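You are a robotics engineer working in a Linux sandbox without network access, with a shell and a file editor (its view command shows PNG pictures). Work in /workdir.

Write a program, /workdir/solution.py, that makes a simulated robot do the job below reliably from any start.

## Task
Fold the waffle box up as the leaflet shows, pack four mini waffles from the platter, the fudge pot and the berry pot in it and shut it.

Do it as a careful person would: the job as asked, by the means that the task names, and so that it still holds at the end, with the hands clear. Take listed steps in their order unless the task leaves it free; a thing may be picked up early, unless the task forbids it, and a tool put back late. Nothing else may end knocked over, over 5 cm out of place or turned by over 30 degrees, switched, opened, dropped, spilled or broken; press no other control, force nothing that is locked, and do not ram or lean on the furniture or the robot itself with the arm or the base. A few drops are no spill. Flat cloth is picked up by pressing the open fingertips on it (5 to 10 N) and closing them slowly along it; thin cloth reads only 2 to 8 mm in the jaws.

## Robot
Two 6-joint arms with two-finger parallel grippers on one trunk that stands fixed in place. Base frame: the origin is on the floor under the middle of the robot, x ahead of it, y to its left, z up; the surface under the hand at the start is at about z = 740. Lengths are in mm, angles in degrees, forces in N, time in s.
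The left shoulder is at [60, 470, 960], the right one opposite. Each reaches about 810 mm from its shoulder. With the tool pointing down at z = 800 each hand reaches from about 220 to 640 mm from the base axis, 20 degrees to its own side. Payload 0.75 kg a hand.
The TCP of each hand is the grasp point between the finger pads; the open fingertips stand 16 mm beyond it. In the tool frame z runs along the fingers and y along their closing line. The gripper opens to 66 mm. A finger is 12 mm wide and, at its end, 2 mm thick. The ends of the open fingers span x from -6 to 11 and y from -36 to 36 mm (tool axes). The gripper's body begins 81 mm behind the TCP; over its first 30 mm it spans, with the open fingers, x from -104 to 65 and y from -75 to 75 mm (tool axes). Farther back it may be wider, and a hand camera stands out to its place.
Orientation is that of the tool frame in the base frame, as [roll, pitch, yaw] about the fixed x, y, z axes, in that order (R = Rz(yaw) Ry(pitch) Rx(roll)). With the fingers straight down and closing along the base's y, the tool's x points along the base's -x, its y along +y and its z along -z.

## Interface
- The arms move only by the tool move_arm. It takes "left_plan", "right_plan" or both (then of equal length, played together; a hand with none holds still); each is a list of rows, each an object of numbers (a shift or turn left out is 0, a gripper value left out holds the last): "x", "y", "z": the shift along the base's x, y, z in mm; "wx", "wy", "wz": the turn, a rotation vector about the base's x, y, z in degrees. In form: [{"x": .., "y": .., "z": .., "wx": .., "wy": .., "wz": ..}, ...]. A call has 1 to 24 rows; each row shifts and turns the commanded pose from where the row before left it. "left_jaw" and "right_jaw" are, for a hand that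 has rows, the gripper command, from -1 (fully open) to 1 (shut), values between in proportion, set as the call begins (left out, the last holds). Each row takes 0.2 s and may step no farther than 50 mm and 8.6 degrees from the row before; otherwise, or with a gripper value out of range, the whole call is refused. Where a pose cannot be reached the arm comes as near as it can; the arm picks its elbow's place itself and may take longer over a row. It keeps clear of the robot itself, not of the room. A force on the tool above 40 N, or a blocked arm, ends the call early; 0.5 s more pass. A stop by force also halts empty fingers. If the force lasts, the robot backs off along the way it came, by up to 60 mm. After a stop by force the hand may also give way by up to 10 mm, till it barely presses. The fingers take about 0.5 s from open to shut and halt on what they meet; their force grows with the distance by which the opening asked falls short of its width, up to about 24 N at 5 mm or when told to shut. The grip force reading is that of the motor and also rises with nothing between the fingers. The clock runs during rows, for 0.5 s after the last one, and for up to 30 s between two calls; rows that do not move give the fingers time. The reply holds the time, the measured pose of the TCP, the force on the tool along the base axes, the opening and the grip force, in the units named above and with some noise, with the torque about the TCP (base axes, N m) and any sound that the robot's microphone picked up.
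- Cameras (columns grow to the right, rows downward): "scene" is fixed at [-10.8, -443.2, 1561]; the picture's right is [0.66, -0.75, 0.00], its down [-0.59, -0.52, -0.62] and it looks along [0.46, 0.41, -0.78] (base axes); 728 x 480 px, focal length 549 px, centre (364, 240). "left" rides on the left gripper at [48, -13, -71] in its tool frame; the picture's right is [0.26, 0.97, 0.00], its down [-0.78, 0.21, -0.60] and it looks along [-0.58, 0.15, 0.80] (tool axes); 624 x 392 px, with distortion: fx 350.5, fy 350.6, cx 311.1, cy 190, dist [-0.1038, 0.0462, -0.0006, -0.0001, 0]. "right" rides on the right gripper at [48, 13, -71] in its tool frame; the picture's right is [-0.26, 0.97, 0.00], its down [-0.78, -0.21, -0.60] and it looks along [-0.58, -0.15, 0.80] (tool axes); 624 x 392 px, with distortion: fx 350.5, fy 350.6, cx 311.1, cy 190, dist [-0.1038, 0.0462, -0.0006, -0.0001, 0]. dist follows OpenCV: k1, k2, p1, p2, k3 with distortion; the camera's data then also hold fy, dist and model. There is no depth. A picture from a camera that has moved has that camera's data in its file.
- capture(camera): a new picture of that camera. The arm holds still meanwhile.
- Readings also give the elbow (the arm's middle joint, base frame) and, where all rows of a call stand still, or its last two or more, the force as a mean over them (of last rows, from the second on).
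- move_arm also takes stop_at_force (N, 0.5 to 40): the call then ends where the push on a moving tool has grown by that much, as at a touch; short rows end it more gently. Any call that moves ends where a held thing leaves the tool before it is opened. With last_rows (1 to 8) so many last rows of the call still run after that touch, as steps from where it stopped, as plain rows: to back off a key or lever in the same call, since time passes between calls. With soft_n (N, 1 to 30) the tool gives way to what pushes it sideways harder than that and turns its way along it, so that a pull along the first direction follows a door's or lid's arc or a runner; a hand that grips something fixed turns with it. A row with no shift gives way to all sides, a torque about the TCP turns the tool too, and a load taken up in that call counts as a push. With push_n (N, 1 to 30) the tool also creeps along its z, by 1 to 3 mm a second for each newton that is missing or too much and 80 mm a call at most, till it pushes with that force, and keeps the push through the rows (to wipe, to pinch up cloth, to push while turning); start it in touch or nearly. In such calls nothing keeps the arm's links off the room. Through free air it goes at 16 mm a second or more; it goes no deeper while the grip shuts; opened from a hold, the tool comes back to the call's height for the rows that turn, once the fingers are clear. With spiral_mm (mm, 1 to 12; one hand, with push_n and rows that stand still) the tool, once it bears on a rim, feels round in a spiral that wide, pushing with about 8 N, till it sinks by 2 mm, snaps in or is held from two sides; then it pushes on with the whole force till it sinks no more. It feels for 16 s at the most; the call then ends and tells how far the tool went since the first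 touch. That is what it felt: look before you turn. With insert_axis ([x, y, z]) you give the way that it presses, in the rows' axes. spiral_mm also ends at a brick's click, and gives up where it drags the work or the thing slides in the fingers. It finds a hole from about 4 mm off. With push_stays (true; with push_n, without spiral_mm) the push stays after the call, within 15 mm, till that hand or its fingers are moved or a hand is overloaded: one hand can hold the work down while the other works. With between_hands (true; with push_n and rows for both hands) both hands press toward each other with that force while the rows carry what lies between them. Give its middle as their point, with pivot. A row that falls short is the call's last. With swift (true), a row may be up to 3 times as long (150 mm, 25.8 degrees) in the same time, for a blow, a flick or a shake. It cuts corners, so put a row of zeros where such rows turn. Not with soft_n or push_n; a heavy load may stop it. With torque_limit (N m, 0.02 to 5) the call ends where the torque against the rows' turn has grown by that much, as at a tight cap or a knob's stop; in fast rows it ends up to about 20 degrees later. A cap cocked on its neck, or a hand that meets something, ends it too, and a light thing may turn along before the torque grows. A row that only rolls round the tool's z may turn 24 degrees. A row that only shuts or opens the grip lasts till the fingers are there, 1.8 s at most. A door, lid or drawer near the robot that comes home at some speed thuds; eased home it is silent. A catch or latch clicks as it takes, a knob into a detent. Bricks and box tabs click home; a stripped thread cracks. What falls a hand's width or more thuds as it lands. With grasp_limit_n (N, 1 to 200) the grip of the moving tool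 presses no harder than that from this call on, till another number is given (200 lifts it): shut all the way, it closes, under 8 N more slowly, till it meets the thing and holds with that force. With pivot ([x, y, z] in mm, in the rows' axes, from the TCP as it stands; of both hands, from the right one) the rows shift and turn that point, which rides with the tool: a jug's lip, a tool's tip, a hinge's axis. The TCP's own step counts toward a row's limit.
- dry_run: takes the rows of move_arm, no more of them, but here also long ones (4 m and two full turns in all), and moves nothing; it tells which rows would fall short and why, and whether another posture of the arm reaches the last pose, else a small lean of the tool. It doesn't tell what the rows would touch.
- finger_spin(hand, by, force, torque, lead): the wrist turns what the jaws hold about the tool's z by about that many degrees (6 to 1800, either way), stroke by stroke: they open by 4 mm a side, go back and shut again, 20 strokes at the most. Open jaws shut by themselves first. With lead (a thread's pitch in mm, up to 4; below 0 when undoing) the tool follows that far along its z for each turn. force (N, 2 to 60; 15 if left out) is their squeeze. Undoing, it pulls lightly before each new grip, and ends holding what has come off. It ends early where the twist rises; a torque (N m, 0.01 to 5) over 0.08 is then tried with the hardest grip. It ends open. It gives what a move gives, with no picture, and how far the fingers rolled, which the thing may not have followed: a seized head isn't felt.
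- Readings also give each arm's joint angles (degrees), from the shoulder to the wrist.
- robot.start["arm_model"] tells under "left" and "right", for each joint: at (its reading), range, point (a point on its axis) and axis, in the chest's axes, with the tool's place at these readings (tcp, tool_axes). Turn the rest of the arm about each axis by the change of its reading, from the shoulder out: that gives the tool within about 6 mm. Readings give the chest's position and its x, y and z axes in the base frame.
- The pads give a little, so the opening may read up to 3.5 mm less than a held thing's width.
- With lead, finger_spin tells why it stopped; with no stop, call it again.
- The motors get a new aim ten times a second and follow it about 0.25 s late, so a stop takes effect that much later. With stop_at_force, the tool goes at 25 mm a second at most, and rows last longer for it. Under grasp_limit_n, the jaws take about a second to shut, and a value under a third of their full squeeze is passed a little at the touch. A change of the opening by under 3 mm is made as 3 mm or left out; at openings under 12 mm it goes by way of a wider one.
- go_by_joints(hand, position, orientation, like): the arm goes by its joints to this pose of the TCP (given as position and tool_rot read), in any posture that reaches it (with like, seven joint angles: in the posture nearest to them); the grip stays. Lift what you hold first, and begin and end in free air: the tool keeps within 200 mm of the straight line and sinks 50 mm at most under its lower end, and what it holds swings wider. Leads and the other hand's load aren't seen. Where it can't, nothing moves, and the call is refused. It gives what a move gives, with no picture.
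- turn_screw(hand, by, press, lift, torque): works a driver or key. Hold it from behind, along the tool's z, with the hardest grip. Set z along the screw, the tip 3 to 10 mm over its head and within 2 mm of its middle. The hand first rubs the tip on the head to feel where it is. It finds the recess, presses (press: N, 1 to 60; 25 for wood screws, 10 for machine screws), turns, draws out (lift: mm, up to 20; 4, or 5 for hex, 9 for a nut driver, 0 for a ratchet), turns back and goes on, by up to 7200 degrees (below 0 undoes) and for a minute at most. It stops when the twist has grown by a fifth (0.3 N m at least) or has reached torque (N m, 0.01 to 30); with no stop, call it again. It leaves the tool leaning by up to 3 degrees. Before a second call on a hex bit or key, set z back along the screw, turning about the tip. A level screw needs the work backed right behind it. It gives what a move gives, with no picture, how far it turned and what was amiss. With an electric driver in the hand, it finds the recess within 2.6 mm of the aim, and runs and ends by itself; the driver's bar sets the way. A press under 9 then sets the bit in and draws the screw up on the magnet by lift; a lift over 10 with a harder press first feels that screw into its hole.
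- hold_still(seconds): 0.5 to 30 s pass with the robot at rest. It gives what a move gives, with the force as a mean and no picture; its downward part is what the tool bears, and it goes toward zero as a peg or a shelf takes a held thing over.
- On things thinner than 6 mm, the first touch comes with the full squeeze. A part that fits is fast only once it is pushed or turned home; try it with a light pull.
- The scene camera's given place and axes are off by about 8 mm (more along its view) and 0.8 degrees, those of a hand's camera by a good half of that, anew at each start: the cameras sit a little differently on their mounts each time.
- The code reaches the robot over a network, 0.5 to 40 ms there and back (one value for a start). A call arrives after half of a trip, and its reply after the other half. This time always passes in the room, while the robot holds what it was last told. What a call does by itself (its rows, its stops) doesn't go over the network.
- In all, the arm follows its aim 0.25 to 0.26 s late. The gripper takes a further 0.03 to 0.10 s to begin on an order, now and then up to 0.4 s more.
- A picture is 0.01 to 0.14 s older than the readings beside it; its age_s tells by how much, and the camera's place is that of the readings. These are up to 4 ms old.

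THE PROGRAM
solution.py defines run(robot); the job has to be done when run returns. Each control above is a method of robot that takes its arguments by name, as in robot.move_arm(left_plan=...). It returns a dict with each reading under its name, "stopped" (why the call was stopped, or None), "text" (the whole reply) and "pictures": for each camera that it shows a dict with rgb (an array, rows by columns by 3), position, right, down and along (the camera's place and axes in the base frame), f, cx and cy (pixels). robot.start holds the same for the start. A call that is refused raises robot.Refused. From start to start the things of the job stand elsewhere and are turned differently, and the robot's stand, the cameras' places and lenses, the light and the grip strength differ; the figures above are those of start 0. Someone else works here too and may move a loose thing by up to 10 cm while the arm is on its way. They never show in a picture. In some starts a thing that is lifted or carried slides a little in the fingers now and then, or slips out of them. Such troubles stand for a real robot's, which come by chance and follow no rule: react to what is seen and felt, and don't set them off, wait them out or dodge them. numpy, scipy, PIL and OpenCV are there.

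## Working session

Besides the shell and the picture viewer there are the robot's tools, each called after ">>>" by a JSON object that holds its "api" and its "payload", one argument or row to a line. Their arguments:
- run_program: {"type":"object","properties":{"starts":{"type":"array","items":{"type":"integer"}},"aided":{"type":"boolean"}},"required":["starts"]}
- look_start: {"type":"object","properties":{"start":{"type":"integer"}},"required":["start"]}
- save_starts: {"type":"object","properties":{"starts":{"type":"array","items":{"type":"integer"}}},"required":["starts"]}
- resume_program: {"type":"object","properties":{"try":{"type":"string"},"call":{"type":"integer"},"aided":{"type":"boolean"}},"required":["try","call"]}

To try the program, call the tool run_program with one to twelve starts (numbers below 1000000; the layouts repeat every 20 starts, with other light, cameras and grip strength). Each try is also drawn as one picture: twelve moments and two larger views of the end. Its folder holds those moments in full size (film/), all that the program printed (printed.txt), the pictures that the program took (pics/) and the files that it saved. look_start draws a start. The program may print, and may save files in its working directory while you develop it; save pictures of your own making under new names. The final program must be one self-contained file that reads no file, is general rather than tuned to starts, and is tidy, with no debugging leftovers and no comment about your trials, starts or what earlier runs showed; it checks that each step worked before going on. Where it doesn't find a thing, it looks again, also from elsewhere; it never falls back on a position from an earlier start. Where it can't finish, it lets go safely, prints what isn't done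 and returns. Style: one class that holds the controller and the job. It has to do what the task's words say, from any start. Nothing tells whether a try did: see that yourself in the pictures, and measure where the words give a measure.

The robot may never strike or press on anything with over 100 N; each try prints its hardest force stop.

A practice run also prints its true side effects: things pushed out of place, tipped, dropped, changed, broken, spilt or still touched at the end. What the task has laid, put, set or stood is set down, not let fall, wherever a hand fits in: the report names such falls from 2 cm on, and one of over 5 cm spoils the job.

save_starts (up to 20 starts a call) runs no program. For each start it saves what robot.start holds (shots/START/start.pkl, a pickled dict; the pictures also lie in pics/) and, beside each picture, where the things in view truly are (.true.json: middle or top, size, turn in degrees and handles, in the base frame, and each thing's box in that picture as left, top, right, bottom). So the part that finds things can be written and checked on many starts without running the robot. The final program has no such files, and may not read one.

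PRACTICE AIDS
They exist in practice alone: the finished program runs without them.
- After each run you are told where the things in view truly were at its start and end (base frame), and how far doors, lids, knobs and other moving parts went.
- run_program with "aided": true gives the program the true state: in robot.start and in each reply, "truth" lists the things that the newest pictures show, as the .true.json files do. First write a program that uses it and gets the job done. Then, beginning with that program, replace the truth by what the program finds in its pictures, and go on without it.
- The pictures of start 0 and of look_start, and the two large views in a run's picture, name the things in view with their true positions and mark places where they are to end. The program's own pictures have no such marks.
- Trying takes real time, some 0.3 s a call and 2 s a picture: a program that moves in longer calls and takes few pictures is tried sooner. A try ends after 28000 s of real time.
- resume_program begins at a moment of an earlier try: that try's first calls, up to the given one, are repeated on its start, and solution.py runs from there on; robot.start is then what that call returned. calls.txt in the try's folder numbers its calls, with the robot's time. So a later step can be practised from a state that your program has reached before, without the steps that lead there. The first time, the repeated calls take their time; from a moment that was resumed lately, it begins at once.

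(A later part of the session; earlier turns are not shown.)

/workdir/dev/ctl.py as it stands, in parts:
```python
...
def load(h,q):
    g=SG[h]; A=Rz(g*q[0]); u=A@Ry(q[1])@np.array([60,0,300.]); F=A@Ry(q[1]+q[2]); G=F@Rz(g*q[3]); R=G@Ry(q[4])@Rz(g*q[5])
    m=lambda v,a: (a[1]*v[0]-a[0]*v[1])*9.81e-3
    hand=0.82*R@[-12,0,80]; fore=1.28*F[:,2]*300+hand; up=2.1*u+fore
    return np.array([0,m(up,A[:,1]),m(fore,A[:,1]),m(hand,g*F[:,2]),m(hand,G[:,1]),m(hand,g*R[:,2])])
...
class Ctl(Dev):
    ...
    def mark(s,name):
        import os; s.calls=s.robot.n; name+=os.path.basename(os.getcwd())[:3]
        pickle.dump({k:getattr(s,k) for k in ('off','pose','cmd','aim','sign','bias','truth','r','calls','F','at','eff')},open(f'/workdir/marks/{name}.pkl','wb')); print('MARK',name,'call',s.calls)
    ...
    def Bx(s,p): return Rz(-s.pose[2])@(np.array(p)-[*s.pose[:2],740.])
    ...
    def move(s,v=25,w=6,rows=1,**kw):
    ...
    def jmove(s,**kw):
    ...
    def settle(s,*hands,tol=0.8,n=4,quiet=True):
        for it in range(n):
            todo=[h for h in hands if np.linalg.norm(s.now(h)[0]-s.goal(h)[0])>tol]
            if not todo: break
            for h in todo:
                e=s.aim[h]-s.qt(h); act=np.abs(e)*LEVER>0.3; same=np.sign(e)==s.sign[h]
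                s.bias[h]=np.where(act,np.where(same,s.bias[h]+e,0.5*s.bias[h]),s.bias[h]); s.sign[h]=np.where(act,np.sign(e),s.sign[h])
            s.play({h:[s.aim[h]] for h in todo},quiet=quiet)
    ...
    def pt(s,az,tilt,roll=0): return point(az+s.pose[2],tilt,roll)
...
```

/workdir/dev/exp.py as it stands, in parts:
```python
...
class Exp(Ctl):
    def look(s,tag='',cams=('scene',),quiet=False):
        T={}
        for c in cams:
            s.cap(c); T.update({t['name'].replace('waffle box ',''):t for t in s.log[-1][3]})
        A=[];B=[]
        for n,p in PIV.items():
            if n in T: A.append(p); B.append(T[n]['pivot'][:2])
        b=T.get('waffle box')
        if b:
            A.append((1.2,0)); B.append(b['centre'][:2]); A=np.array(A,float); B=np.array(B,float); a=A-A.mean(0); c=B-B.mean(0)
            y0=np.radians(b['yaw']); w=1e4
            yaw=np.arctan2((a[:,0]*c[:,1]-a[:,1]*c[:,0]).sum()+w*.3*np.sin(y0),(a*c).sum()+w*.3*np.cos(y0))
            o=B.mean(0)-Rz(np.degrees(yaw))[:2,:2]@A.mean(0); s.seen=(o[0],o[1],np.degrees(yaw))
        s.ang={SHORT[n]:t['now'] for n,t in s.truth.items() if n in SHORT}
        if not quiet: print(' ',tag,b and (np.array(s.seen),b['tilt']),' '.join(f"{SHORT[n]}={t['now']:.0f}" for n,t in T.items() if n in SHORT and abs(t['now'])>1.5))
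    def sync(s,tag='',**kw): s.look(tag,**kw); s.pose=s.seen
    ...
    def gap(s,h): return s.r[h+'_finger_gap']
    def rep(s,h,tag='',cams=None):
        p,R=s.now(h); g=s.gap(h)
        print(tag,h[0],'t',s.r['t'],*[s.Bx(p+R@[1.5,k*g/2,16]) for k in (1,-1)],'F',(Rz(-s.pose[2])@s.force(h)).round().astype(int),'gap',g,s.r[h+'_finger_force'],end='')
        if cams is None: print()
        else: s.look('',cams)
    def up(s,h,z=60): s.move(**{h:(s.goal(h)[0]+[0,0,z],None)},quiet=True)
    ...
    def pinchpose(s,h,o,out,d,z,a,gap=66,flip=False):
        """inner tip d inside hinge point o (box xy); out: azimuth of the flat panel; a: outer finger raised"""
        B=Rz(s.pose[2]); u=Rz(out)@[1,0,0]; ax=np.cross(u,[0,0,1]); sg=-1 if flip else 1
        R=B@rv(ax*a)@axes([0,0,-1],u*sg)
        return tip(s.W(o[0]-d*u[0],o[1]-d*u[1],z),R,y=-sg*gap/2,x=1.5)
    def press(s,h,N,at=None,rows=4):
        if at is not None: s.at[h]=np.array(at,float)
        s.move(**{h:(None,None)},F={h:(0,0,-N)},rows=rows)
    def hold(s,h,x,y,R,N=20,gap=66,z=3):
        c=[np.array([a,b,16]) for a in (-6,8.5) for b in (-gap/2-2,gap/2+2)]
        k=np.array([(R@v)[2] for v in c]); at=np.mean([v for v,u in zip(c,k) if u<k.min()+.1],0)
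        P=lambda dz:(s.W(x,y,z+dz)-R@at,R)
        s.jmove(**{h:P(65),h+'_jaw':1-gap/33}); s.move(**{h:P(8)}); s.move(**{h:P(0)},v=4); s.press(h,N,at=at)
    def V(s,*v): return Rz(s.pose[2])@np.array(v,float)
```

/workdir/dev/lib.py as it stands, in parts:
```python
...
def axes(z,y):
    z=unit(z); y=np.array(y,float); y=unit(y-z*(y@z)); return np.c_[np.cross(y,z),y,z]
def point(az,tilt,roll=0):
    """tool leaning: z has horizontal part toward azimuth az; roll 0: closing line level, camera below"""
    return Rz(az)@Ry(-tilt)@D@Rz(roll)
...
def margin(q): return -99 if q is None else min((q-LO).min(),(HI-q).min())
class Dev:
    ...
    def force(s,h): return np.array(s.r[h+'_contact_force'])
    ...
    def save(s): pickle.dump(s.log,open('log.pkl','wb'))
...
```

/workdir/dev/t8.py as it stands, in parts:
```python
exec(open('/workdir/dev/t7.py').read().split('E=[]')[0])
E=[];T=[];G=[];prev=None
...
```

>>> {"api": "resume_program", "payload": {
  "try": "032_start3",
  "call": 157,
  "aided": true
}}

```text
start 3: the program ran to its end; ended at 575 s after 50 calls; force stops 0; side effects: none; picture: runs/034_start3/film.png
truly, at the start (base frame, mm): waffle box middle [473.0, 55.0, 741.0], turned -14.0 degrees; mini waffle middle [399.0, -221.0, 758.0], turned -96.0 degrees; waffle box inside top [473.0, 56.0, 743.0], turned -14.0 degrees; mini waffle middle [387.0, -305.0, 758.0], turned -101.0 degrees; mini waffle middle [472.0, -317.0, 758.0], turned -95.0 degrees; mini waffle middle [484.0, -234.0, 758.0], turned -100.0 degrees; fudge pot middle [569.0, -246.0, 764.0], turned -89.0 degrees; berry pot middle [557.0, -329.0, 764.0], turned -109.0 degrees; waffle box left side middle [359.0, 84.0, 741.0], turned to 0.0 degrees (shut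 90.0, open 0.0); waffle box left front ear middle [329.0, -35.0, 741.0], turned to -0.0 degrees (shut 90.0, open 0.0); platter middle [477.0, -275.0, 744.0], turned -98.0 degrees; waffle box front wall middle [442.0, -64.0, 741.0], turned to -0.0 degrees (shut 90.0, open 0.0); waffle box wall top middle [435.0, -92.0, 741.0], turned to -0.0 degrees (shut 90.0, open 0.0); waffle box inner wall middle [428.0, -119.0, 741.0], turned to 0.0 degrees (shut 90.0, open 0.0); waffle box left back ear middle [389.0, 202.0, 741.0], turned to 0.0 degrees (shut 90.0, open 0.0); waffle box back wall middle [503.0, 173.0, 741.0], turned to -0.0 degrees (shut 90.0, open 0.0)
truly, at the end (base frame, mm): waffle box middle [310.0, 70.0, 742.0], turned -7.0 degrees; mini waffle middle [399.0, -221.0, 758.0], turned -96.0 degrees; waffle box inside top [310.0, 72.0, 743.0], turned -7.0 degrees; mini waffle middle [387.0, -305.0, 758.0], turned -101.0 degrees; mini waffle middle [472.0, -317.0, 758.0], turned -95.0 degrees; mini waffle middle [484.0, -234.0, 758.0], turned -100.0 degrees; fudge pot middle [569.0, -246.0, 764.0], turned -89.0 degrees; berry pot middle [557.0, -329.0, 764.0], turned -109.0 degrees; platter middle [477.0, -275.0, 744.0], turned -98.0 degrees; waffle box right side middle [426.0, 56.0, 742.0], turned to 0.8 degrees (shut 90.0, open 0.0); waffle box right back ear middle [441.0, 177.0, 742.0], turned to 0.4 degrees (shut 90.0, open 0.0); waffle box inner wall middle [288.0, -108.0, 742.0], turned to 0.0 degrees (shut 90.0, open 0.0); waffle box wall top middle [291.0, -80.0, 741.0], turned to 0.0 degrees (shut 90.0, open 0.0); waffle box right front ear middle [411.0, -65.0, 742.0], turned to 0.3 degrees (shut 90.0, open 0.0); waffle box front wall middle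 [295.0, -51.0, 742.0], turned to -0.0 degrees (shut 90.0, open 0.0); waffle box leaflet middle [835.0, 42.0, 873.0], turned -84.0 degrees
truly, parts that move: waffle box left side turns from 90 (shut) to 0 (open) degrees: 0 at the start, 0 to 135.3 on the way, 64.6 at the end; waffle box left front ear turns from 90 (shut) to 0 (open) degrees: -0 at the start, -1.3 to 0.1 on the way, -1.2 at the end; waffle box front wall turns from 90 (shut) to 0 (open) degrees: -0 at the start, -0 to 0.1 on the way, -0 at the end; waffle box wall top turns from 90 (shut) to 0 (open) degrees: -0 at the start, -0 to -0 on the way, 0 at the end; waffle box inner wall turns from 90 (shut) to 0 (open) degrees: 0 at the start, 0 to 0 on the way, 0 at the end; waffle box left back ear turns from 90 (shut) to 0 (open) degrees: 0 at the start, -1.4 to 0.1 on the way, -1.2 at the end; waffle box back wall turns from 90 (shut) to 0 (open) degrees: -0 at the start, -0 to 0.1 on the way, 0 at the end; waffle box left lid wing turns from 90 (shut) to 0 (open) degrees: 0.2 at the start, 0.2 to 0.2 on the way, 0.2 at the end
   (array([402.2,  58.2,  -7.5]), 0) N=90
bent135 l t 282.2 [-76.7  55.5  15. ] [-78.1  55.5  16.4] F [-5  2  7] gap 2.0 26.5   (array([401.4,  57.8,  -8.1]), 0) N=135
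  rest 60 (array([401.2,  57.8,  -8.1]), 0) N=81
bent135 l t 355.7 [-77.2  57.   11.8] [-77.2  57.   11.8] F [-5  4  1] gap 0.0 20.1   (array([399.6,  57.8,  -8.2]), 0) N=66
  rest 120 (array([369.2,  61.8,  -8.1]), 0) N=66
bent142 l t 490.3 [-76.4  57.9   9.4] [-76.4  57.9   9.4] F [-5  4  2] gap 0.0 20.2   (array([368.2,  61.8,  -8.1]), 0) N=66
  rest 0 (array([338.6,  66. ,  -7.4]), 0) N=65
bent142 l t 502.7 [-76.   58.2   9.7] [-76.   58.2   9.7] F [-4  3  2] gap 0.0 18.2   (array([338. ,  66.2,  -7.5]), 0) N=65
  rest 60 (array([309.4,  70.4,  -7. ]), 0) N=65
MARK h034 call 202
```

```bash
cd /workdir; python3 - <<'E'
from PIL import Image
import glob
f=sorted(glob.glob('runs/034_start3/pics/*left.png'))
W=Image.new('RGB',(1248,1568//2*1))
i=Image.open(f[-2]).rotate(180).resize((1248,784),Image.LANCZOS); i.save('/tmp/m.png')
E
```

```text
(no output)
```

View /tmp/m.png

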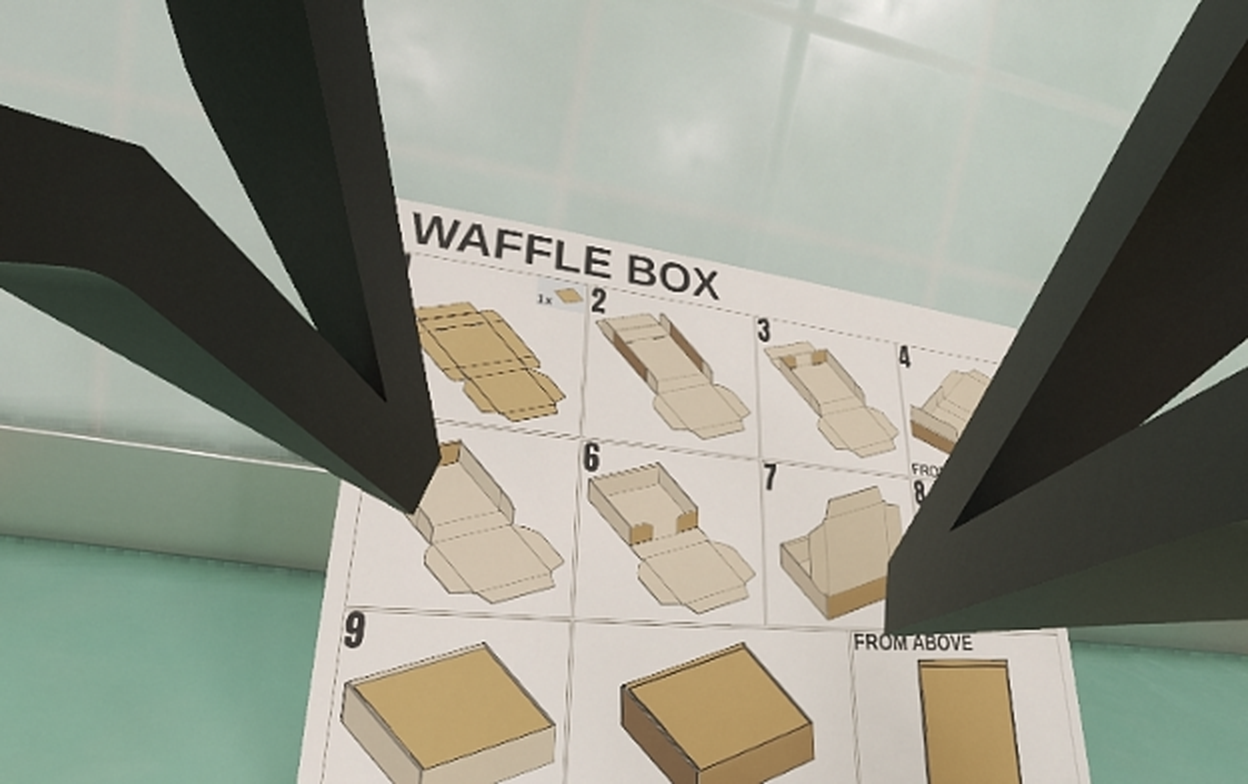

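```bash
cd /workdir
cat >> dev/exp.py <<'E'
    def raise_panel(s,h,o,out,L,flip,tag='',cams=None,tilts=(24,38),d0=9):
        sg=-1 if flip else 1
        P=lambda dd,z,a,g:s.pinchpose(h,o,out,dd,z,a,g,flip)
        def at(g): s.at[h]=np.array([1.5,-sg*g/2,16])
        g=min(66,L+d0+6); a0=-np.degrees(3/g)
        s.jmove(**{h:P(d0,70,a0,g),h+'_jaw':1-g/33}); s.move(**{h:P(d0,10,a0,g)}); s.settle(h); G=g
        for c,A in enumerate(tilts):
            dd=d0 if c==0 else 6; g=G
            at(g); s.move(**{h:P(dd,3,a0,g)},v=3); s.press(h,18)
            g=dd+L-(0 if c==0 else 1); at(g); s.move(**{h:P(dd,3,a0,g),h+'_jaw':1-(g-8)/33},grasp_limit_n=10 if c==0 else 14,rows=5)
            g=s.gap(h); at(g); s.rep(h,f'{tag} sq{c}',cams)
            s.move(**{h:[P(dd,3,a,g) for a in np.linspace(a0,A,9)[1:]]},w=2.5); s.rep(h,f'{tag} tilt{c}',cams)
            g=s.gap(h); s.move(**{h:[P(dd,3,A-6,g),P(dd,3,A-12,g)]},w=4); s.move(**{h:P(dd,5,A-12,g)},F={h:(0,0,0)},rows=2)
            g=G; at(g); s.move(**{h:P(dd,6,A-12,g),h+'_jaw':1-g/33},grasp_limit_n=200,rows=3)
            s.move(**{h:[P(dd,6,a,g) for a in np.linspace(A-12,0,3)[1:]]},w=4)
            if cams: s.sync(f'{tag} back{c}',cams=cams)
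    def rise(s,h,o,out,L,flip,th,tag='',cams=None):
        P=lambda dd,z,a,g:s.pinchpose(h,o,out,dd,z,a,g,flip)
        e=L*np.sin(np.radians(th)); g=L*np.cos(np.radians(th))+2
        s.move(**{h:P(2,3.5,0,s.gap(h))}); s.at[h]=np.array([1.5,0,16])
        s.move(**{h:P(1,3.5,0,g+1),h+'_jaw':1-(g+1)/33},F={h:(0,0,-3)},rows=3)
        for g in np.linspace(g,0,7)[1:]:
            a=np.arctan2(e,g); r=L-np.hypot(e,g)
            s.move(**{h:P(-r*np.cos(a)+1.5*np.sin(a),3+r*np.sin(a),0,g+3),h+'_jaw':1-(g+3*(g>0))/33},rows=2); s.rep(h,f'{tag} rise',cams)
        return r
    def bendpose(s,o,out,flip,th,r):
        B=Rz(s.pose[2]); u=Rz(out)@[1,0,0]; ax=np.cross(u,[0,0,1]); R=B@rv(ax*(th-90))@axes([0,0,-1],u*(-1 if flip else 1))
        return s.W(o[0],o[1],1.5)-R@np.array([1.5,0,16+r]),R
E
cat > solution.py <<'E'
import sys; sys.path.insert(0,'/workdir/dev')
from exp import *
def run(robot):
    d=Exp(robot); h='left'; cams=['left','scene']
    o,out,flip=(-91.7,20),180,True
    d.raise_panel(h,o,out,51,flip,'N',cams)
    r=d.rise(h,o,out,51,flip,24,'N',cams)
    d.mark('a')
    d.press(h,4)
    d.move(left=[d.bendpose(o,out,flip,a,r) for a in np.linspace(90,135,8)[1:]],w=4); d.rep(h,'bent',cams)
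    d.save()
E
```

```text
(no output)
```

>>> {"api": "run_program", "payload": {
  "starts": [3],
  "aided": true
}}

```text
start 3: the program crashed; ended at 28 s after 27 calls; force stops 0; side effects: wx box is still touched; wx box left side is still touched; picture: runs/035_start3/film.png
truly, at the start (base frame, mm): waffle box middle [473.0, 55.0, 741.0], turned -14.0 degrees; mini waffle middle [399.0, -221.0, 758.0], turned -96.0 degrees; waffle box inside top [473.0, 56.0, 743.0], turned -14.0 degrees; mini waffle middle [387.0, -305.0, 758.0], turned -101.0 degrees; mini waffle middle [472.0, -317.0, 758.0], turned -95.0 degrees; mini waffle middle [484.0, -234.0, 758.0], turned -100.0 degrees; fudge pot middle [569.0, -246.0, 764.0], turned -89.0 degrees; berry pot middle [557.0, -329.0, 764.0], turned -109.0 degrees; waffle box left side middle [359.0, 84.0, 741.0], turned to 0.0 degrees (shut 90.0, open 0.0); waffle box left front ear middle [329.0, -35.0, 741.0], turned to -0.0 degrees (shut 90.0, open 0.0); platter middle [477.0, -275.0, 744.0], turned -98.0 degrees; waffle box front wall middle [442.0, -64.0, 741.0], turned to -0.0 degrees (shut 90.0, open 0.0); waffle box wall top middle [435.0, -92.0, 741.0], turned to -0.0 degrees (shut 90.0, open 0.0); waffle box inner wall middle [428.0, -119.0, 741.0], turned to 0.0 degrees (shut 90.0, open 0.0); waffle box left back ear middle [389.0, 202.0, 741.0], turned to 0.0 degrees (shut 90.0, open 0.0); waffle box back wall middle [503.0, 173.0, 741.0], turned to -0.0 degrees (shut 90.0, open 0.0)
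truly, at the end (base frame, mm): waffle box middle [469.0, 55.0, 741.0], turned -15.0 degrees; mini waffle middle [399.0, -221.0, 758.0], turned -96.0 degrees; waffle box inside top [470.0, 57.0, 743.0], turned -15.0 degrees; mini waffle middle [387.0, -305.0, 758.0], turned -101.0 degrees; mini waffle middle [472.0, -317.0, 758.0], turned -95.0 degrees; mini waffle middle [484.0, -234.0, 758.0], turned -100.0 degrees; fudge pot middle [569.0, -246.0, 764.0], turned -89.0 degrees; berry pot middle [557.0, -329.0, 764.0], turned -109.0 degrees; waffle box left side middle [356.0, 85.0, 747.0], turned to 12.5 degrees (shut 90.0, open 0.0); waffle box left back ear middle [387.0, 202.0, 747.0], turned to 0.1 degrees (shut 90.0, open 0.0); waffle box left front ear middle [326.0, -34.0, 747.0], turned to 0.0 degrees (shut 90.0, open 0.0); waffle box back wall middle [500.0, 174.0, 741.0], turned to 0.1 degrees (shut 90.0, open 0.0); waffle box front wall middle [439.0, -63.0, 742.0], turned to 0.1 degrees (shut 90.0, open 0.0); waffle box wall top middle [431.0, -91.0, 742.0], turned to -0.0 degrees (shut 90.0, open 0.0); waffle box left lid wing middle [427.0, 317.0, 742.0], turned to 0.1 degrees (shut 90.0, open 0.0); waffle box inner wall middle [424.0, -118.0, 742.0], turned to -0.0 degrees (shut 90.0, open 0.0)
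truly, parts that move: waffle box left side turns from 90 (shut) to 0 (open) degrees: 0 at the start, 0 to 31.1 on the way, 12.5 at the end; waffle box left front ear turns from 90 (shut) to 0 (open) degrees: -0 at the start, -0 to -0 on the way, 0 at the end; waffle box front wall turns from 90 (shut) to 0 (open) degrees: -0 at the start, -0 to 0.1 on the way, 0.1 at the end; waffle box wall top turns from 90 (shut) to 0 (open) degrees: -0 at the start, -0 to -0 on the way, -0 at the end; waffle box inner wall turns from 90 (shut) to 0 (open) degrees: 0 at the start, 0 to 0 on the way, -0 at the end; waffle box left back ear turns from 90 (shut) to 0 (open) degrees: 0 at the start, 0 to 0.1 on the way, 0.1 at the end; waffle box back wall turns from 90 (shut) to 0 (open) degrees: -0 at the start, -0 to 0.1 on the way, 0.1 at the end; waffle box left lid wing turns from 90 (shut) to 0 (open) degrees: 0 at the start, 0 to 0.1 on the way, 0.1 at the end
N sq0 l t 14.7 [-85.2  18.7   3.3] [-143.4   18.3    0.9] F [-6  3 24] gap 58.3 9.8   (array([469.6,  55.5, -14.3]), 0) 
N tilt0 l t 19.0 [-85.   18.3   4.1] [-136.    18.1   27.1] F [-5  3 21] gap 56.0 8.5   (array([469.6,  55.3, -14.4]), 0) N=31
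  N back0 (array([472. ,  54.7, -14.3]), 0) N=12
N sq1 l t 27.6 [-88.   20.1   3.4] [-142.2   19.9    1.4] F [-8  5 24] gap 54.2 12.4   (array([469.1,  55.3, -14.7]), 0) N=12
Traceback (most recent call last):
  File "solution.py", line 6, in run
    d.raise_panel(h,o,out,51,flip,'N',cams)
    ~~~~~~~~~~~~~^^^^^^^^^^^^^^^^^^^^^^^^^^
  File "/workdir/dev/exp.py", line 69, in raise_panel
    s.move(**{h:[P(dd,3,a,g) for a in np.linspace(a0,A,9)[1:]]},w=2.5); s.rep(h,f'{tag} tilt{c}',cams)
    ~~~~~~^^^^^^^^^^^^^^^^^^^^^^^^^^^^^^^^^^^^^^^^^^^^^^^^^^^^^^^^^^^^
  File "/workdir/dev/ctl.py", line 84, in move
    if margin(q)<1: raise RuntimeError(f'{h} unreachable {p0+d*k/n} {q}')
                    ^^^^^^^^^^^^^^^^^^^^^^^^^^^^^^^^^^^^^^^^^^^^^^^^^^^^^
RuntimeError: left unreachable [381.5  96.8 771.9] [ 42.7  70.   34.1  17.2 108.  -61. ]
```

```bash
cd /workdir; cat > dev/reach.py <<'E'
import sys,json,glob; sys.path.insert(0,'/workdir/dev')
from exp import *
class G(Exp):
    def __init__(s,pose): s.pose=pose
def slack(h,p,R):
    q=ik(h,p,R); return margin(q)
L=[]
for S in range(20):
    t=[x for x in json.load(open(f'/workdir/shots/{S}/pics/000_scene.true.json')) if x['name']=='waffle box'] if 0 else None
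    r=pickle.load(open(f'/workdir/shots/{S}/start.pkl','rb'))
    f=glob.glob(f'/workdir/shots/{S}/**/*scene*.true.json',recursive=True)[0]; j=json.load(open(f)); j=j if isinstance(j,list) else j[[k for k in j if isinstance(j[k],list)][0]]
    b=[x for x in j if x['name']=='waffle box'][0]; L.append((b['centre'][0],b['centre'][1],b['yaw']))
if __name__=='__main__':
  for S,pose in enumerate(L):
    g=G(pose); out=[]
    for h,y,flip in (('left',40,True),('left',75,True),('right',-40,False),('right',-75,False)):
        out.append([int(slack(h,*g.pinchpose(h,(-91.7,y),180,9,3,a,60,flip))) for a in (0,25,38)])
    print(S,pose,out)
E
python3 dev/reach.py
```

```text
0 (478.0, 57.0, 1.0) [[27, 15, 4], [31, 20, 10], [9, -99, -99], [16, -6, -99]]
1 (486.0, 53.0, -7.0) [[27, 13, -1], [30, 17, 5], [5, -99, -99], [14, -3, -99]]
2 (441.0, 104.0, -8.0) [[37, 25, 16], [39, 28, 19], [-99, -99, -99], [8, -99, -99]]
3 (473.0, 55.0, -14.0) [[29, 14, 1], [32, 18, 6], [2, -99, -99], [13, 1, -99]]
4 (448.0, 82.0, -8.0) [[34, 22, 13], [37, 25, 16], [2, -99, -99], [12, -2, -99]]
5 (456.0, 29.0, -1.0) [[26, 14, 3], [30, 19, 10], [17, 1, -99], [23, 10, -2]]
6 (442.0, 42.0, -23.0) [[31, 16, 3], [33, 19, 7], [6, 0, -99], [16, 11, 6]]
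7 (439.0, 25.0, 20.0) [[22, 16, 10], [27, 22, 17], [23, 4, -99], [26, 9, -99]]
8 (460.0, 90.0, -9.0) [[34, 21, 11], [37, 24, 15], [-99, -99, -99], [9, -99, -99]]
9 (380.0, 55.0, -30.0) [[38, 25, 15], [40, 27, 17], [6, 8, 5], [15, 16, 14]]
10 (459.0, 1.0, 1.0) [[22, 8, -8], [26, 15, 5], [22, 8, -99], [26, 14, 3]]
11 (412.0, 48.0, -7.0) [[33, 22, 13], [36, 26, 17], [16, 5, -99], [22, 14, 6]]
12 (449.0, 68.0, -27.0) [[34, 19, 6], [35, 20, 8], [-99, -99, -99], [6, 4, -1]]
13 (448.0, 97.0, -8.0) [[35, 24, 14], [38, 27, 18], [-99, -99, -99], [9, -99, -99]]
14 (436.0, 101.0, -7.0) [[37, 26, 17], [40, 28, 20], [-5, -99, -99], [10, -99, -99]]
15 (442.0, 75.0, 2.0) [[32, 22, 14], [36, 26, 19], [10, -99, -99], [17, 0, -99]]
16 (414.0, 75.0, -21.0) [[37, 24, 15], [39, 26, 17], [0, -99, -99], [12, 8, 3]]
17 (410.0, 70.0, 1.0) [[34, 25, 18], [38, 29, 22], [14, -2, -99], [21, 9, -4]]
18 (483.0, 41.0, -2.0) [[25, 11, -2], [29, 17, 6], [11, -99, -99], [18, 1, -99]]
19 (451.0, 22.0, -5.0) [[26, 13, 1], [30, 18, 8], [18, 5, -99], [23, 13, 3]]
```

```bash
cd /workdir; sed -i 's/(-91.7,20),180/(-91.7,70),180/' solution.py
```

```text
(no output)
```

>>> {"api": "run_program", "payload": {
  "starts": [3],
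  "aided": true
}}

```text
start 3: the program crashed; ended at 48 s after 57 calls; force stops 0; side effects: wx box left side is still touched; picture: runs/036_start3/film.png
truly, at the start (base frame, mm): waffle box middle [473.0, 55.0, 741.0], turned -14.0 degrees; mini waffle middle [399.0, -221.0, 758.0], turned -96.0 degrees; waffle box inside top [473.0, 56.0, 743.0], turned -14.0 degrees; mini waffle middle [387.0, -305.0, 758.0], turned -101.0 degrees; mini waffle middle [472.0, -317.0, 758.0], turned -95.0 degrees; mini waffle middle [484.0, -234.0, 758.0], turned -100.0 degrees; fudge pot middle [569.0, -246.0, 764.0], turned -89.0 degrees; berry pot middle [557.0, -329.0, 764.0], turned -109.0 degrees; waffle box left side middle [359.0, 84.0, 741.0], turned to 0.0 degrees (shut 90.0, open 0.0); waffle box left front ear middle [329.0, -35.0, 741.0], turned to -0.0 degrees (shut 90.0, open 0.0); platter middle [477.0, -275.0, 744.0], turned -98.0 degrees; waffle box front wall middle [442.0, -64.0, 741.0], turned to -0.0 degrees (shut 90.0, open 0.0); waffle box wall top middle [435.0, -92.0, 741.0], turned to -0.0 degrees (shut 90.0, open 0.0); waffle box inner wall middle [428.0, -119.0, 741.0], turned to 0.0 degrees (shut 90.0, open 0.0); waffle box left back ear middle [389.0, 202.0, 741.0], turned to 0.0 degrees (shut 90.0, open 0.0); waffle box back wall middle [503.0, 173.0, 741.0], turned to -0.0 degrees (shut 90.0, open 0.0)
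truly, at the end (base frame, mm): waffle box middle [480.0, 52.0, 741.0], turned -15.0 degrees; mini waffle middle [399.0, -221.0, 758.0], turned -96.0 degrees; waffle box inside top [480.0, 54.0, 743.0], turned -15.0 degrees; mini waffle middle [387.0, -305.0, 758.0], turned -101.0 degrees; mini waffle middle [472.0, -317.0, 758.0], turned -95.0 degrees; mini waffle middle [484.0, -234.0, 758.0], turned -100.0 degrees; fudge pot middle [569.0, -246.0, 764.0], turned -89.0 degrees; berry pot middle [557.0, -329.0, 764.0], turned -109.0 degrees; waffle box left back ear middle [420.0, 193.0, 767.0], turned to 0.1 degrees (shut 90.0, open 0.0); waffle box left side middle [389.0, 75.0, 767.0], turned to 86.2 degrees (shut 90.0, open 0.0); waffle box back wall middle [510.0, 171.0, 741.0], turned to 0.1 degrees (shut 90.0, open 0.0); waffle box left lid wing middle [437.0, 314.0, 742.0], turned to 0.2 degrees (shut 90.0, open 0.0); waffle box left front ear middle [359.0, -43.0, 767.0], turned to -0.0 degrees (shut 90.0, open 0.0); waffle box lid middle [540.0, 284.0, 742.0], turned to -0.1 degrees (shut 90.0, open 0.0); waffle box front wall middle [449.0, -66.0, 742.0], turned to 0.0 degrees (shut 90.0, open 0.0); waffle box right back ear middle [623.0, 141.0, 742.0], turned to 0.1 degrees (shut 90.0, open 0.0)
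truly, parts that move: waffle box left side turns from 90 (shut) to 0 (open) degrees: 0 at the start, 0 to 86.2 on the way, 86.2 at the end; waffle box left front ear turns from 90 (shut) to 0 (open) degrees: -0 at the start, -0 to -0 on the way, -0 at the end; waffle box front wall turns from 90 (shut) to 0 (open) degrees: -0 at the start, -0 to 0.3 on the way, 0 at the end; waffle box wall top turns from 90 (shut) to 0 (open) degrees: -0 at the start, -0 to -0 on the way, -0 at the end; waffle box inner wall turns from 90 (shut) to 0 (open) degrees: 0 at the start, 0 to 0 on the way, 0 at the end; waffle box left back ear turns from 90 (shut) to 0 (open) degrees: 0 at the start, 0 to 0.1 on the way, 0.1 at the end; waffle box back wall turns from 90 (shut) to 0 (open) degrees: -0 at the start, -0.1 to 0.2 on the way, 0.1 at the end; waffle box left lid wing turns from 90 (shut) to 0 (open) degrees: 0 at the start, 0 to 0.2 on the way, 0.2 at the end
N sq0 l t 14.6 [-84.4  70.9   3.3] [-142.1   70.6    1.1] F [-5  3 22] gap 57.7 9.7   (array([470.7,  55.4, -14.3]), 0) 
N tilt0 l t 18.4 [-84.   70.7   3.9] [-135.1   70.5   26.7] F [-4  2 22] gap 56.0 8.0   (array([470.9,  55.4, -14.4]), 0) N=31
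  N back0 (array([472.9,  54.4, -14.4]), 0) N=11
N sq1 l t 27.0 [-89.1  69.3   3.1] [-142.9   69.5    1. ] F [-7  3 25] gap 53.9 15.3   (array([469.4,  55.3, -14.6]), 0) N=12
N tilt1 l t 32.9 [-88.8  69.2   3.8] [-127.5   69.5   34.3] F [-6  2 23] gap 49.3 6.4   (array([469.8,  55.3, -14.5]), 0) N=57
  NOTE stopped in row 2 (left hand) the held thing left the tool; the commanded pose is now the measured one
  N back1 (array([478.2,  53.2, -14.2]), 0) N=26
N rise l t 41.5 [-95.9  70.1   3.5] [-139.7   70.1    3.5] F [ 5 -3  0] gap 43.8 1.4   (array([473.7,  53.9, -14.4]), 0) N=27
N rise l t 42.5 [-101.8   70.6    7.8] [-137.2   70.6    7.8] F [ 4 -2 -1] gap 35.4 4.4   (array([473.4,  54.3, -14.6]), 0) N=32
N rise l t 43.5 [-105.3   70.4   12.1] [-133.4   70.3   12.1] F [ 3 -1  0] gap 28.1 4.1   (array([474.1,  53.7, -14.7]), 0) N=39
N rise l t 44.5 [-107.1   71.3   19.8] [-127.7   71.4   19.9] F [-1  1 -3] gap 20.6 6.4   (array([474.4,  54.3, -14.6]), 1) N=47
N rise l t 45.4 [-102.    71.8   24.6] [-115.6   71.9   24.7] F [-4  3  1] gap 13.6 9.1   (array([478.9,  53.4, -15. ]), 0) N=58
N rise l t 46.9 [-90.9  69.8  30.2] [-93.5  69.8  30.2] F [-2  2  5] gap 2.6 25.9   (array([479.4,  52.3, -14.5]), 0) N=85
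MARK a036 call 56
Traceback (most recent call last):
  File "solution.py", line 10, in run
    d.move(left=[d.bendpose(o,out,flip,a,r) for a in np.linspace(90,135,8)[1:]],w=4); d.rep(h,'bent',cams)
    ~~~~~~^^^^^^^^^^^^^^^^^^^^^^^^^^^^^^^^^^^^^^^^^^^^^^^^^^^^^^^^^^^^^^^^^^^^^^^^^^
  File "/workdir/dev/ctl.py", line 84, in move
    if margin(q)<1: raise RuntimeError(f'{h} unreachable {p0+d*k/n} {q}')
                    ^^^^^^^^^^^^^^^^^^^^^^^^^^^^^^^^^^^^^^^^^^^^^^^^^^^^^
RuntimeError: left unreachable [431.9 135.5 779.2] [ 36.9  77.4  17.3  14.6 117.7 -64.3]
```

```bash
cd /workdir; cat > /tmp/a.py <<'E'
import sys; sys.path.insert(0,'/workdir/dev')
from reach import *
for z in (745,770,800,850,900,1000):
  row=[]
  for t in (-45,-35,-25,-10,0,10,20,30,45,60):
    best=0
    for r in range(300,850,5):
        R=point(0,t,0); p=np.array([60+r,470,z])-R[:,2]*16
        if margin(ik('left',p,R))>=6: best=r
    row.append(best)
  print(z,row)
for S in range(20):
    f=glob.glob(f'/workdir/shots/{S}/**/*scene*.true.json',recursive=True)[0]; j=json.load(open(f)); j=j if isinstance(j,list) else j[[k for k in j if isinstance(j[k],list)][0]]
    p=[x for x in j if x['name']=='platter']; l=[x for x in j if 'leaflet' in x['name']]
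    s=''
    if p:
        p=p[0]; R=Rz(p['yaw'])[:2,:2]; c=np.array([R@[a*80,b*130]+p['centre'][:2] for a in (-1,1) for b in (-1,1)]); c=c[np.argsort(-c[:,1])[:2]]; s+=str(c[np.argsort(c[:,0])].round().astype(int).tolist())
    print(S,L[S],s,l and (l[0]['centre'],l[0]['yaw'],l[0].get('size')))
E
python3 /tmp/a.py
```

```text
745 [405, 445, 485, 545, 585, 620, 655, 680, 710, 0]
770 [420, 455, 495, 550, 590, 625, 660, 690, 725, 0]
800 [430, 465, 500, 555, 595, 630, 665, 695, 735, 750]
850 [415, 465, 500, 555, 590, 630, 665, 700, 745, 770]
900 [390, 445, 490, 545, 585, 620, 660, 695, 745, 780]
1000 [0, 360, 430, 510, 545, 585, 625, 665, 725, 770]
0 (478.0, 57.0, 1.0) [[345, -244], [599, -186]] []
1 (486.0, 53.0, -7.0) [[343, -261], [595, -198]] []
2 (441.0, 104.0, -8.0) [[337, -206], [597, -215]] []
3 (473.0, 55.0, -14.0) [[359, -178], [617, -214]] []
4 (448.0, 82.0, -8.0) [[359, -180], [618, -203]] []
5 (456.0, 29.0, -1.0) [[296, -270], [546, -198]] []
6 (442.0, 42.0, -23.0) [[318, -236], [577, -209]] []
7 (439.0, 25.0, 20.0) [[293, -245], [551, -209]] []
8 (460.0, 90.0, -9.0) [[336, -197], [596, -201]] []
9 (380.0, 55.0, -30.0) [[296, -231], [555, -204]] []
10 (459.0, 1.0, 1.0) [[311, -214], [569, -245]] []
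11 (412.0, 48.0, -7.0) [[325, -189], [583, -225]] []
12 (449.0, 68.0, -27.0) [[309, -191], [568, -218]] []
13 (448.0, 97.0, -8.0) [[347, -174], [594, -254]] []
14 (436.0, 101.0, -7.0) [[367, -242], [622, -188]] []
15 (442.0, 75.0, 2.0) [[357, -204], [616, -227]] []
16 (414.0, 75.0, -21.0) [[405, -186], [662, -226]] []
17 (410.0, 70.0, 1.0) [[347, -179], [596, -256]] []
18 (483.0, 41.0, -2.0) [[321, -236], [579, -200]] []
19 (451.0, 22.0, -5.0)  []
```

```bash
cd /workdir; python3 - <<'E'
s=open('dev/exp.py').read()
s=s.replace("""g=s.gap(h); s.move(**{h:[P(dd,3,A-6,g),P(dd,3,A-12,g)]},w=4); s.move(**{h:P(dd,5,A-12,g)},F={h:(0,0,0)},rows=2)
            g=G; at(g); s.move(**{h:P(dd,6,A-12,g),h+'_jaw':1-g/33},grasp_limit_n=200,rows=3)
            s.move(**{h:[P(dd,6,a,g) for a in np.linspace(A-12,0,3)[1:]]},w=4)""","""g=min(66,s.gap(h)+5); s.move(**{h:[P(dd,3,A-4,g),P(dd,3,A-8,g),P(dd,4,A-8,g)],h+'_jaw':1-g/33},F={h:(0,0,0)},grasp_limit_n=200,w=4)
            g=G; at(g); s.move(**{h:[P(dd,6,a,g) for a in np.linspace(A-8,0,4)],h+'_jaw':1-g/33},w=5)""")
s+='''    def carry(s,h,o,out,flip,r,target):
        p0=np.array(s.pose); way=[]
        for f in np.linspace(0,1,6)[1:]:
            s.pose=p0+(np.array(target)-p0)*f; way.append(s.bendpose(o,out,flip,90,r+.5))
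        s.move(**{h:way},v=12,w=3,F={h:(0,0,0)})
    def bend(s,h,o,out,flip,r,A,T,tag='',cams=None):
        B=lambda a,r=r:s.bendpose(o,out,flip,a,r)
        s.move(**{h:[B(a) for a in np.linspace(90,A,8)[1:]]},w=4,F={h:(0,0,-5)}); s.rep(h,tag+' bent',cams)
        for t in (T/2,T/2): s.robot.hold_still(seconds=t)
        s.move(**{h:[B(a) for a in np.linspace(A,.6*A+3,8)[1:]]},w=5,F={h:(0,0,0)})
        s.move(**{h:B(.6*A+3),h+'_jaw':1-25/33},rows=3); s.move(**{h:B(.6*A+3,90)})
        if cams: s.sync(tag+' rest',cams=cams)
    def unhold(s,h,z=70):
        s.move(**{h:(None,None)},F={h:(0,0,0)},rows=2); s.up(h,z)
    def park(s,h): s.jmove(**{h:((330,-SG[h]*330,930),D)})
    def ear(s,h,sx,sy,A=137,T=30,tag='',cams=None):
        R=s.pt(-sy*(45 if sx>0 else 110),20,0); at=np.array([1,0,16.]); s.at[h]=at
        def P(a,z=22,r=40,gap=5):
            a=np.radians(a); u=np.array([-sx*np.sin(a),sy*np.cos(a)]); n=np.array([-sx*np.cos(a),-sy*np.sin(a)])
            p=np.array([sx*95,sy*93.2])+u*r-n*gap
            return s.W(*p,z)-R@at,R
        def F(a,f): a=np.radians(a); return s.V(-sx*np.cos(a),-sy*np.sin(a),0)*f
        s.jmove(**{h:P(0,100,gap=30),h+'_jaw':1}); s.move(**{h:P(0,gap=30)})
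        for a0,a1 in ((0,45),(45,90),(90,A)):
            s.move(**{h:[P(a) for a in np.linspace(a0,a1,4)]},v=8,F={h:F(a1,a1/55)}); s.rep(h,f'{tag} {a1}',cams)
        s.robot.hold_still(seconds=T)
        s.move(**{h:[P(a) for a in np.linspace(A,70,5)[1:]]+[P(70,gap=20)]},v=10,F={h:(0,0,0)}); s.move(**{h:P(70,100,gap=20)})
        if cams: s.sync(tag+' rest',cams=cams)
'''
open('dev/exp.py','w').write(s)
E
cat > solution.py <<'E'
import sys; sys.path.insert(0,'/workdir/dev')
from exp import *
def run(robot):
    d=Exp(robot,'/workdir/marks/a036.pkl'); h='left'; cams=['left','scene']
    o,out,flip=(-91.7,70),180,True; r=29
    d.carry(h,o,out,flip,r,(385,75,0)); d.rep(h,'carried',cams)
    d.bend(h,o,out,flip,r,135,40,'N',cams)
    o,out,flip=(91.7,70),0,False
    d.raise_panel(h,o,out,51,flip,'F',cams)
    r=d.rise(h,o,out,51,flip,26,'F'); d.look('',cams)
    d.bend(h,o,out,flip,r,135,40,'F',cams)
    d.mark('a')
    d.hold('left',0,45,d.pt(-90,35,0),20); cams=['right','scene']; d.sync(cams=cams)
    d.ear('right',1,-1,tag='Ffe',cams=cams)
    d.ear('right',-1,-1,tag='Nfe',cams=cams)
    d.mark('b')
    d.save()
E
```

```text
(no output)
```

>>> {"api": "resume_program", "payload": {
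  "try": "036_start3",
  "call": 56,
  "aided": true
}}

```text
start 3: the program ran to its end; ended at 286 s after 101 calls; force stops 1, the hardest at 45 N; side effects: none; picture: runs/037_start3/film.png
truly, at the start (base frame, mm): waffle box middle [473.0, 55.0, 741.0], turned -14.0 degrees; mini waffle middle [399.0, -221.0, 758.0], turned -96.0 degrees; waffle box inside top [473.0, 56.0, 743.0], turned -14.0 degrees; mini waffle middle [387.0, -305.0, 758.0], turned -101.0 degrees; mini waffle middle [472.0, -317.0, 758.0], turned -95.0 degrees; mini waffle middle [484.0, -234.0, 758.0], turned -100.0 degrees; fudge pot middle [569.0, -246.0, 764.0], turned -89.0 degrees; berry pot middle [557.0, -329.0, 764.0], turned -109.0 degrees; waffle box left side middle [359.0, 84.0, 741.0], turned to 0.0 degrees (shut 90.0, open 0.0); waffle box left front ear middle [329.0, -35.0, 741.0], turned to -0.0 degrees (shut 90.0, open 0.0); platter middle [477.0, -275.0, 744.0], turned -98.0 degrees; waffle box front wall middle [442.0, -64.0, 741.0], turned to -0.0 degrees (shut 90.0, open 0.0); waffle box wall top middle [435.0, -92.0, 741.0], turned to -0.0 degrees (shut 90.0, open 0.0); waffle box inner wall middle [428.0, -119.0, 741.0], turned to 0.0 degrees (shut 90.0, open 0.0); waffle box left back ear middle [389.0, 202.0, 741.0], turned to 0.0 degrees (shut 90.0, open 0.0); waffle box back wall middle [503.0, 173.0, 741.0], turned to -0.0 degrees (shut 90.0, open 0.0)
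truly, at the end (base frame, mm): waffle box middle [414.0, 112.0, 741.0], turned 7.0 degrees; mini waffle middle [399.0, -221.0, 758.0], turned -96.0 degrees; waffle box inside top [414.0, 114.0, 743.0], turned 7.0 degrees; mini waffle middle [387.0, -305.0, 758.0], turned -101.0 degrees; mini waffle middle [472.0, -317.0, 758.0], turned -95.0 degrees; mini waffle middle [484.0, -234.0, 758.0], turned -100.0 degrees; fudge pot middle [569.0, -246.0, 764.0], turned -89.0 degrees; berry pot middle [557.0, -329.0, 764.0], turned -109.0 degrees; waffle box left side middle [320.0, 100.0, 767.0], turned to 80.8 degrees (shut 90.0, open 0.0); waffle box left front ear middle [342.0, -20.0, 768.0], turned to 13.6 degrees (shut 90.0, open 0.0); waffle box back wall middle [399.0, 233.0, 741.0], turned to -0.0 degrees (shut 90.0, open 0.0); waffle box left back ear middle [303.0, 221.0, 767.0], turned to -1.3 degrees (shut 90.0, open 0.0); waffle box right side middle [511.0, 125.0, 766.0], turned to 76.6 degrees (shut 90.0, open 0.0); waffle box front wall middle [430.0, -9.0, 741.0], turned to -0.0 degrees (shut 90.0, open 0.0); waffle box right front ear middle [495.0, 24.0, 773.0], turned to 81.3 degrees (shut 90.0, open 0.0); waffle box right back ear middle [496.0, 245.0, 766.0], turned to -0.9 degrees (shut 90.0, open 0.0)
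truly, parts that move: waffle box left side turns from 90 (shut) to 0 (open) degrees: 0 at the start, 0 to 135.7 on the way, 80.8 at the end; waffle box left front ear turns from 90 (shut) to 0 (open) degrees: -0 at the start, -1.8 to 30.1 on the way, 13.6 at the end; waffle box front wall turns from 90 (shut) to 0 (open) degrees: -0 at the start, -3.9 to 0.3 on the way, -0 at the end; waffle box wall top turns from 90 (shut) to 0 (open) degrees: -0 at the start, -0 to 3.2 on the way, 0.9 at the end; waffle box inner wall turns from 90 (shut) to 0 (open) degrees: 0 at the start, 0 to 0.7 on the way, 0.7 at the end; waffle box left back ear turns from 90 (shut) to 0 (open) degrees: 0 at the start, -1.9 to 0.1 on the way, -1.3 at the end; waffle box back wall turns from 90 (shut) to 0 (open) degrees: -0 at the start, -0.1 to 1 on the way, -0 at the end; waffle box left lid wing turns from 90 (shut) to 0 (open) degrees: 0 at the start, 0 to 0.2 on the way, 0.2 at the end
70.9  3.3] F [ 5 -2 14] gap 59.2 9.1   (array([385.6,  74. ,  -0.6]), 0) N=81
F tilt0 l t 114.4 [132.9  71.7  24.6] [86.8 71.2  4.1] F [ 3 -3 10] gap 50.5 0.0   (array([382.5,  74.3,  -0.5]), 0) F=9 N=80
  F back0 (array([381.5,  74.6,  -0.5]), 0) F=9 N=80
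F sq1 l t 122.1 [142.3  68.3   1.7] [91.  68.3  3.4] F [ 7 -4 12] gap 51.3 9.0   (array([382. ,  74.6,  -0.5]), 0) F=10 N=80
F tilt1 l t 127.5 [126.1  70.6  34.5] [87.4 70.   4.5] F [ 4 -2 12] gap 49.0 3.3   (array([379.3,  75.6,   0.2]), 0) F=52 N=80
  F back1 (array([377. ,  76.4,   0.3]), 0) F=21
F rise l t 133.8 [139.3  69.7   4.3] [95.5 69.2  4.3] F [-4  3  6] gap 43.8 3.4
F rise l t 134.9 [136.5  68.5   9. ] [101.4  68.4   9.2] F [ 6 -4 -2] gap 35.1 1.1
F rise l t 135.9 [131.1  70.1  11.7] [102.1  69.8  11.9] F [ 7 -4 -1] gap 29.0 4.9
F rise l t 136.8 [123.5  70.1  18.4] [102.9  69.9  18.6] F [ 7 -5 -1] gap 20.6 8.5
F rise l t 137.8 [110.5  70.3  25.6] [96.9 70.2 25.7] F [ 6 -4  1] gap 13.6 13.2
F rise l t 139.2 [96.3 69.1 33.7] [89.9 69.  33.7] F [ 7 -4  3] gap 6.4 16.0
   (array([364.5,  77.3,   0.1]), 0) F=70 N=80
F bent l t 142.6 [69.  63.2 24.2] [67.1 63.2 22.3] F [-1 -2 10] gap 2.6 5.9   (array([374.6,  72.2,   0.6]), 0) F=135 N=80
  F rest (array([374.4,  75.4,   0.3]), 0) F=82 N=80
MARK a037 call 119
   (array([374.4,  75.2,   0.1]), 0) N=80 F=82
Ffe 45 r t 201.8 [  77.3 -131.2   24.6] [  77.3 -131.2   24.6] F [ 6  4 -2] gap 0.0 20.5   (array([374.4,  75.4,   0.3]), 0) Ffe=38 F=93 N=80
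Ffe 90 r t 203.8 [ 53.9 -96.4  24.7] [ 53.9 -96.4  24.7] F [-3 -5  1] gap 0.0 20.8   (array([374.4,  75.4,   0.3]), 0) Ffe=98 F=91 N=80
Ffe 137 r t 205.8 [ 67.4 -68.9  24.7] [ 67.4 -68.9  24.7] F [-4 -5  1] gap 0.0 19.8   (array([374.4,  75.4,   0.3]), 0) Ffe=136 F=77 N=80
  Ffe rest (array([374.2,  75.6,   0.3]), 0) Ffe=82 N=80 F=77
Nfe 45 r t 246.7 [ -75.9 -129.2   23.7] [ -75.9 -129.2   23.7] F [-11 -16  12] gap 0.0 20.0   (array([374.2,  76. ,   0.4]), 1) Nfe=30 fw=-4 top=3 N=100 F=77
  NOTE stopped in row 7 (left hand) the force on the tool passed its limit at 45 N (the readings are from after the stop); the commanded pose is now the measured one
Nfe 90 r t 248.9 [ -54.3 -115.7   22.1] [ -54.3 -115.7   22.1] F [2 1 0] gap 0.0 20.2   (array([402.2,  98. ,   5. ]), 0) Nfe=18 N=91 F=77
Nfe 137 r t 251.3 [-70.9 -66.7  20.8] [-70.9 -66.7  20.8] F [-2 -4  1] gap 0.0 20.2   (array([411.8, 112. ,   7. ]), 0) Nfe=14 N=81 F=77
  Nfe rest (array([414.2, 112. ,   7.4]), 0) N=81 Nfe=14 F=77 Ffe=81
MARK b037 call 157
```

```bash
cd /workdir
python3 - <<'E'
s=open('/workdir/dev/exp.py').read()
i=s.index("    def ear(")
s=s[:i]+'''    def ear(s,h,sx,sy,A=137,T=30,tag='',cams=None,lean=15,z=20,r=42,g=14):
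        def P(a,z=z,g=g,back=0,k=1):
            ln=lean*np.clip(a/90,0,1)*k; a=np.radians(a); u=np.array([-sx*np.sin(a),sy*np.cos(a),0]); n=np.array([-sx*np.cos(a),-sy*np.sin(a),0])
            R=Rz(s.pose[2])@rv(np.cross([0,0,-1],n)*ln)@np.c_[u,np.cross([0,0,-1],u),[0,0,-1]]
            at=np.array([1.5,-np.sign(R[:,1]@s.V(*n))*g/2,16]); s.at[h]=at
            p=np.array([sx*94,sy*93.2,z])+u*r-n*(1.5+back)
            return s.W(*p)-R@at,R
        def F(a,f): a=np.radians(a); return s.V(-sx*np.cos(a),-sy*np.sin(a),0)*f
        s.jmove(**{h:P(0,100,30,15),h+'_jaw':1-30/33}); s.move(**{h:P(0,z,30,15)}); s.move(**{h:P(0,z,g,6),h+'_jaw':1-g/33},rows=2)
        for a0,a1 in ((0,45),(45,90),(90,A)):
            s.move(**{h:[P(a) for a in np.linspace(a0,a1,4)]},v=8,F={h:F(a1,a1/70)}); s.rep(h,f'{tag} {a1}',cams)
        s.robot.hold_still(seconds=T)
        s.move(**{h:[P(a) for a in np.linspace(A,85,5)[1:]]},v=10,F={h:(0,0,0)}); s.move(**{h:P(85,z,34,14),h+'_jaw':1-34/33},rows=2); s.move(**{h:P(85,100,34,14)})
        if cams: s.sync(tag+' rest',cams=cams)
'''
s=s.replace("""print(tag,h[0],'t',s.r['t'],*[s.Bx(p+R@[1.5,k*g/2,16]) for k in (1,-1)],'F',(Rz(-s.pose[2])@s.force(h)).round().astype(int),'gap',g,s.r[h+'_finger_force'],end='')""","""I=lambda v:','.join('%.0f'%x for x in v)
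        print(tag,h[0],*[I(s.Bx(p+R@[1.5,k*g/2,16])) for k in (1,-1)[:1+(g>5)]],'F',I(Rz(-s.pose[2])@s.force(h)),'g',g,'%.0f'%s.r[h+'_finger_force'],end='')""")
s=s.replace("b and (np.array(s.seen),b['tilt'])","b and '(%.1f,%.1f,%.1f|%d)'%(*s.seen,b['tilt'])")
open('/workdir/dev/exp.py','w').write(s)
E
cat > solution.py <<'E'
import sys; sys.path.insert(0,'/workdir/dev')
from exp import *
def run(robot):
    d=Exp(robot,'/workdir/marks/a037.pkl')
    d.hold('left',0,50,d.pt(-90,35,0),20); cams=['right','scene']; d.sync(cams=cams)
    d.ear('right',1,-1,tag='Ffe',cams=cams)
    d.ear('right',-1,-1,tag='Nfe',cams=cams)
    d.unhold('left'); d.park('left')
    d.mark('b')
    h='right'; o,out,flip=(-15,-147.6),-90,True
    d.raise_panel(h,o,out,55,flip,'in',cams,tilts=(24,32,32),d0=3)
    d.mark('c')
    d.save()
E
```

```text
(no output)
```

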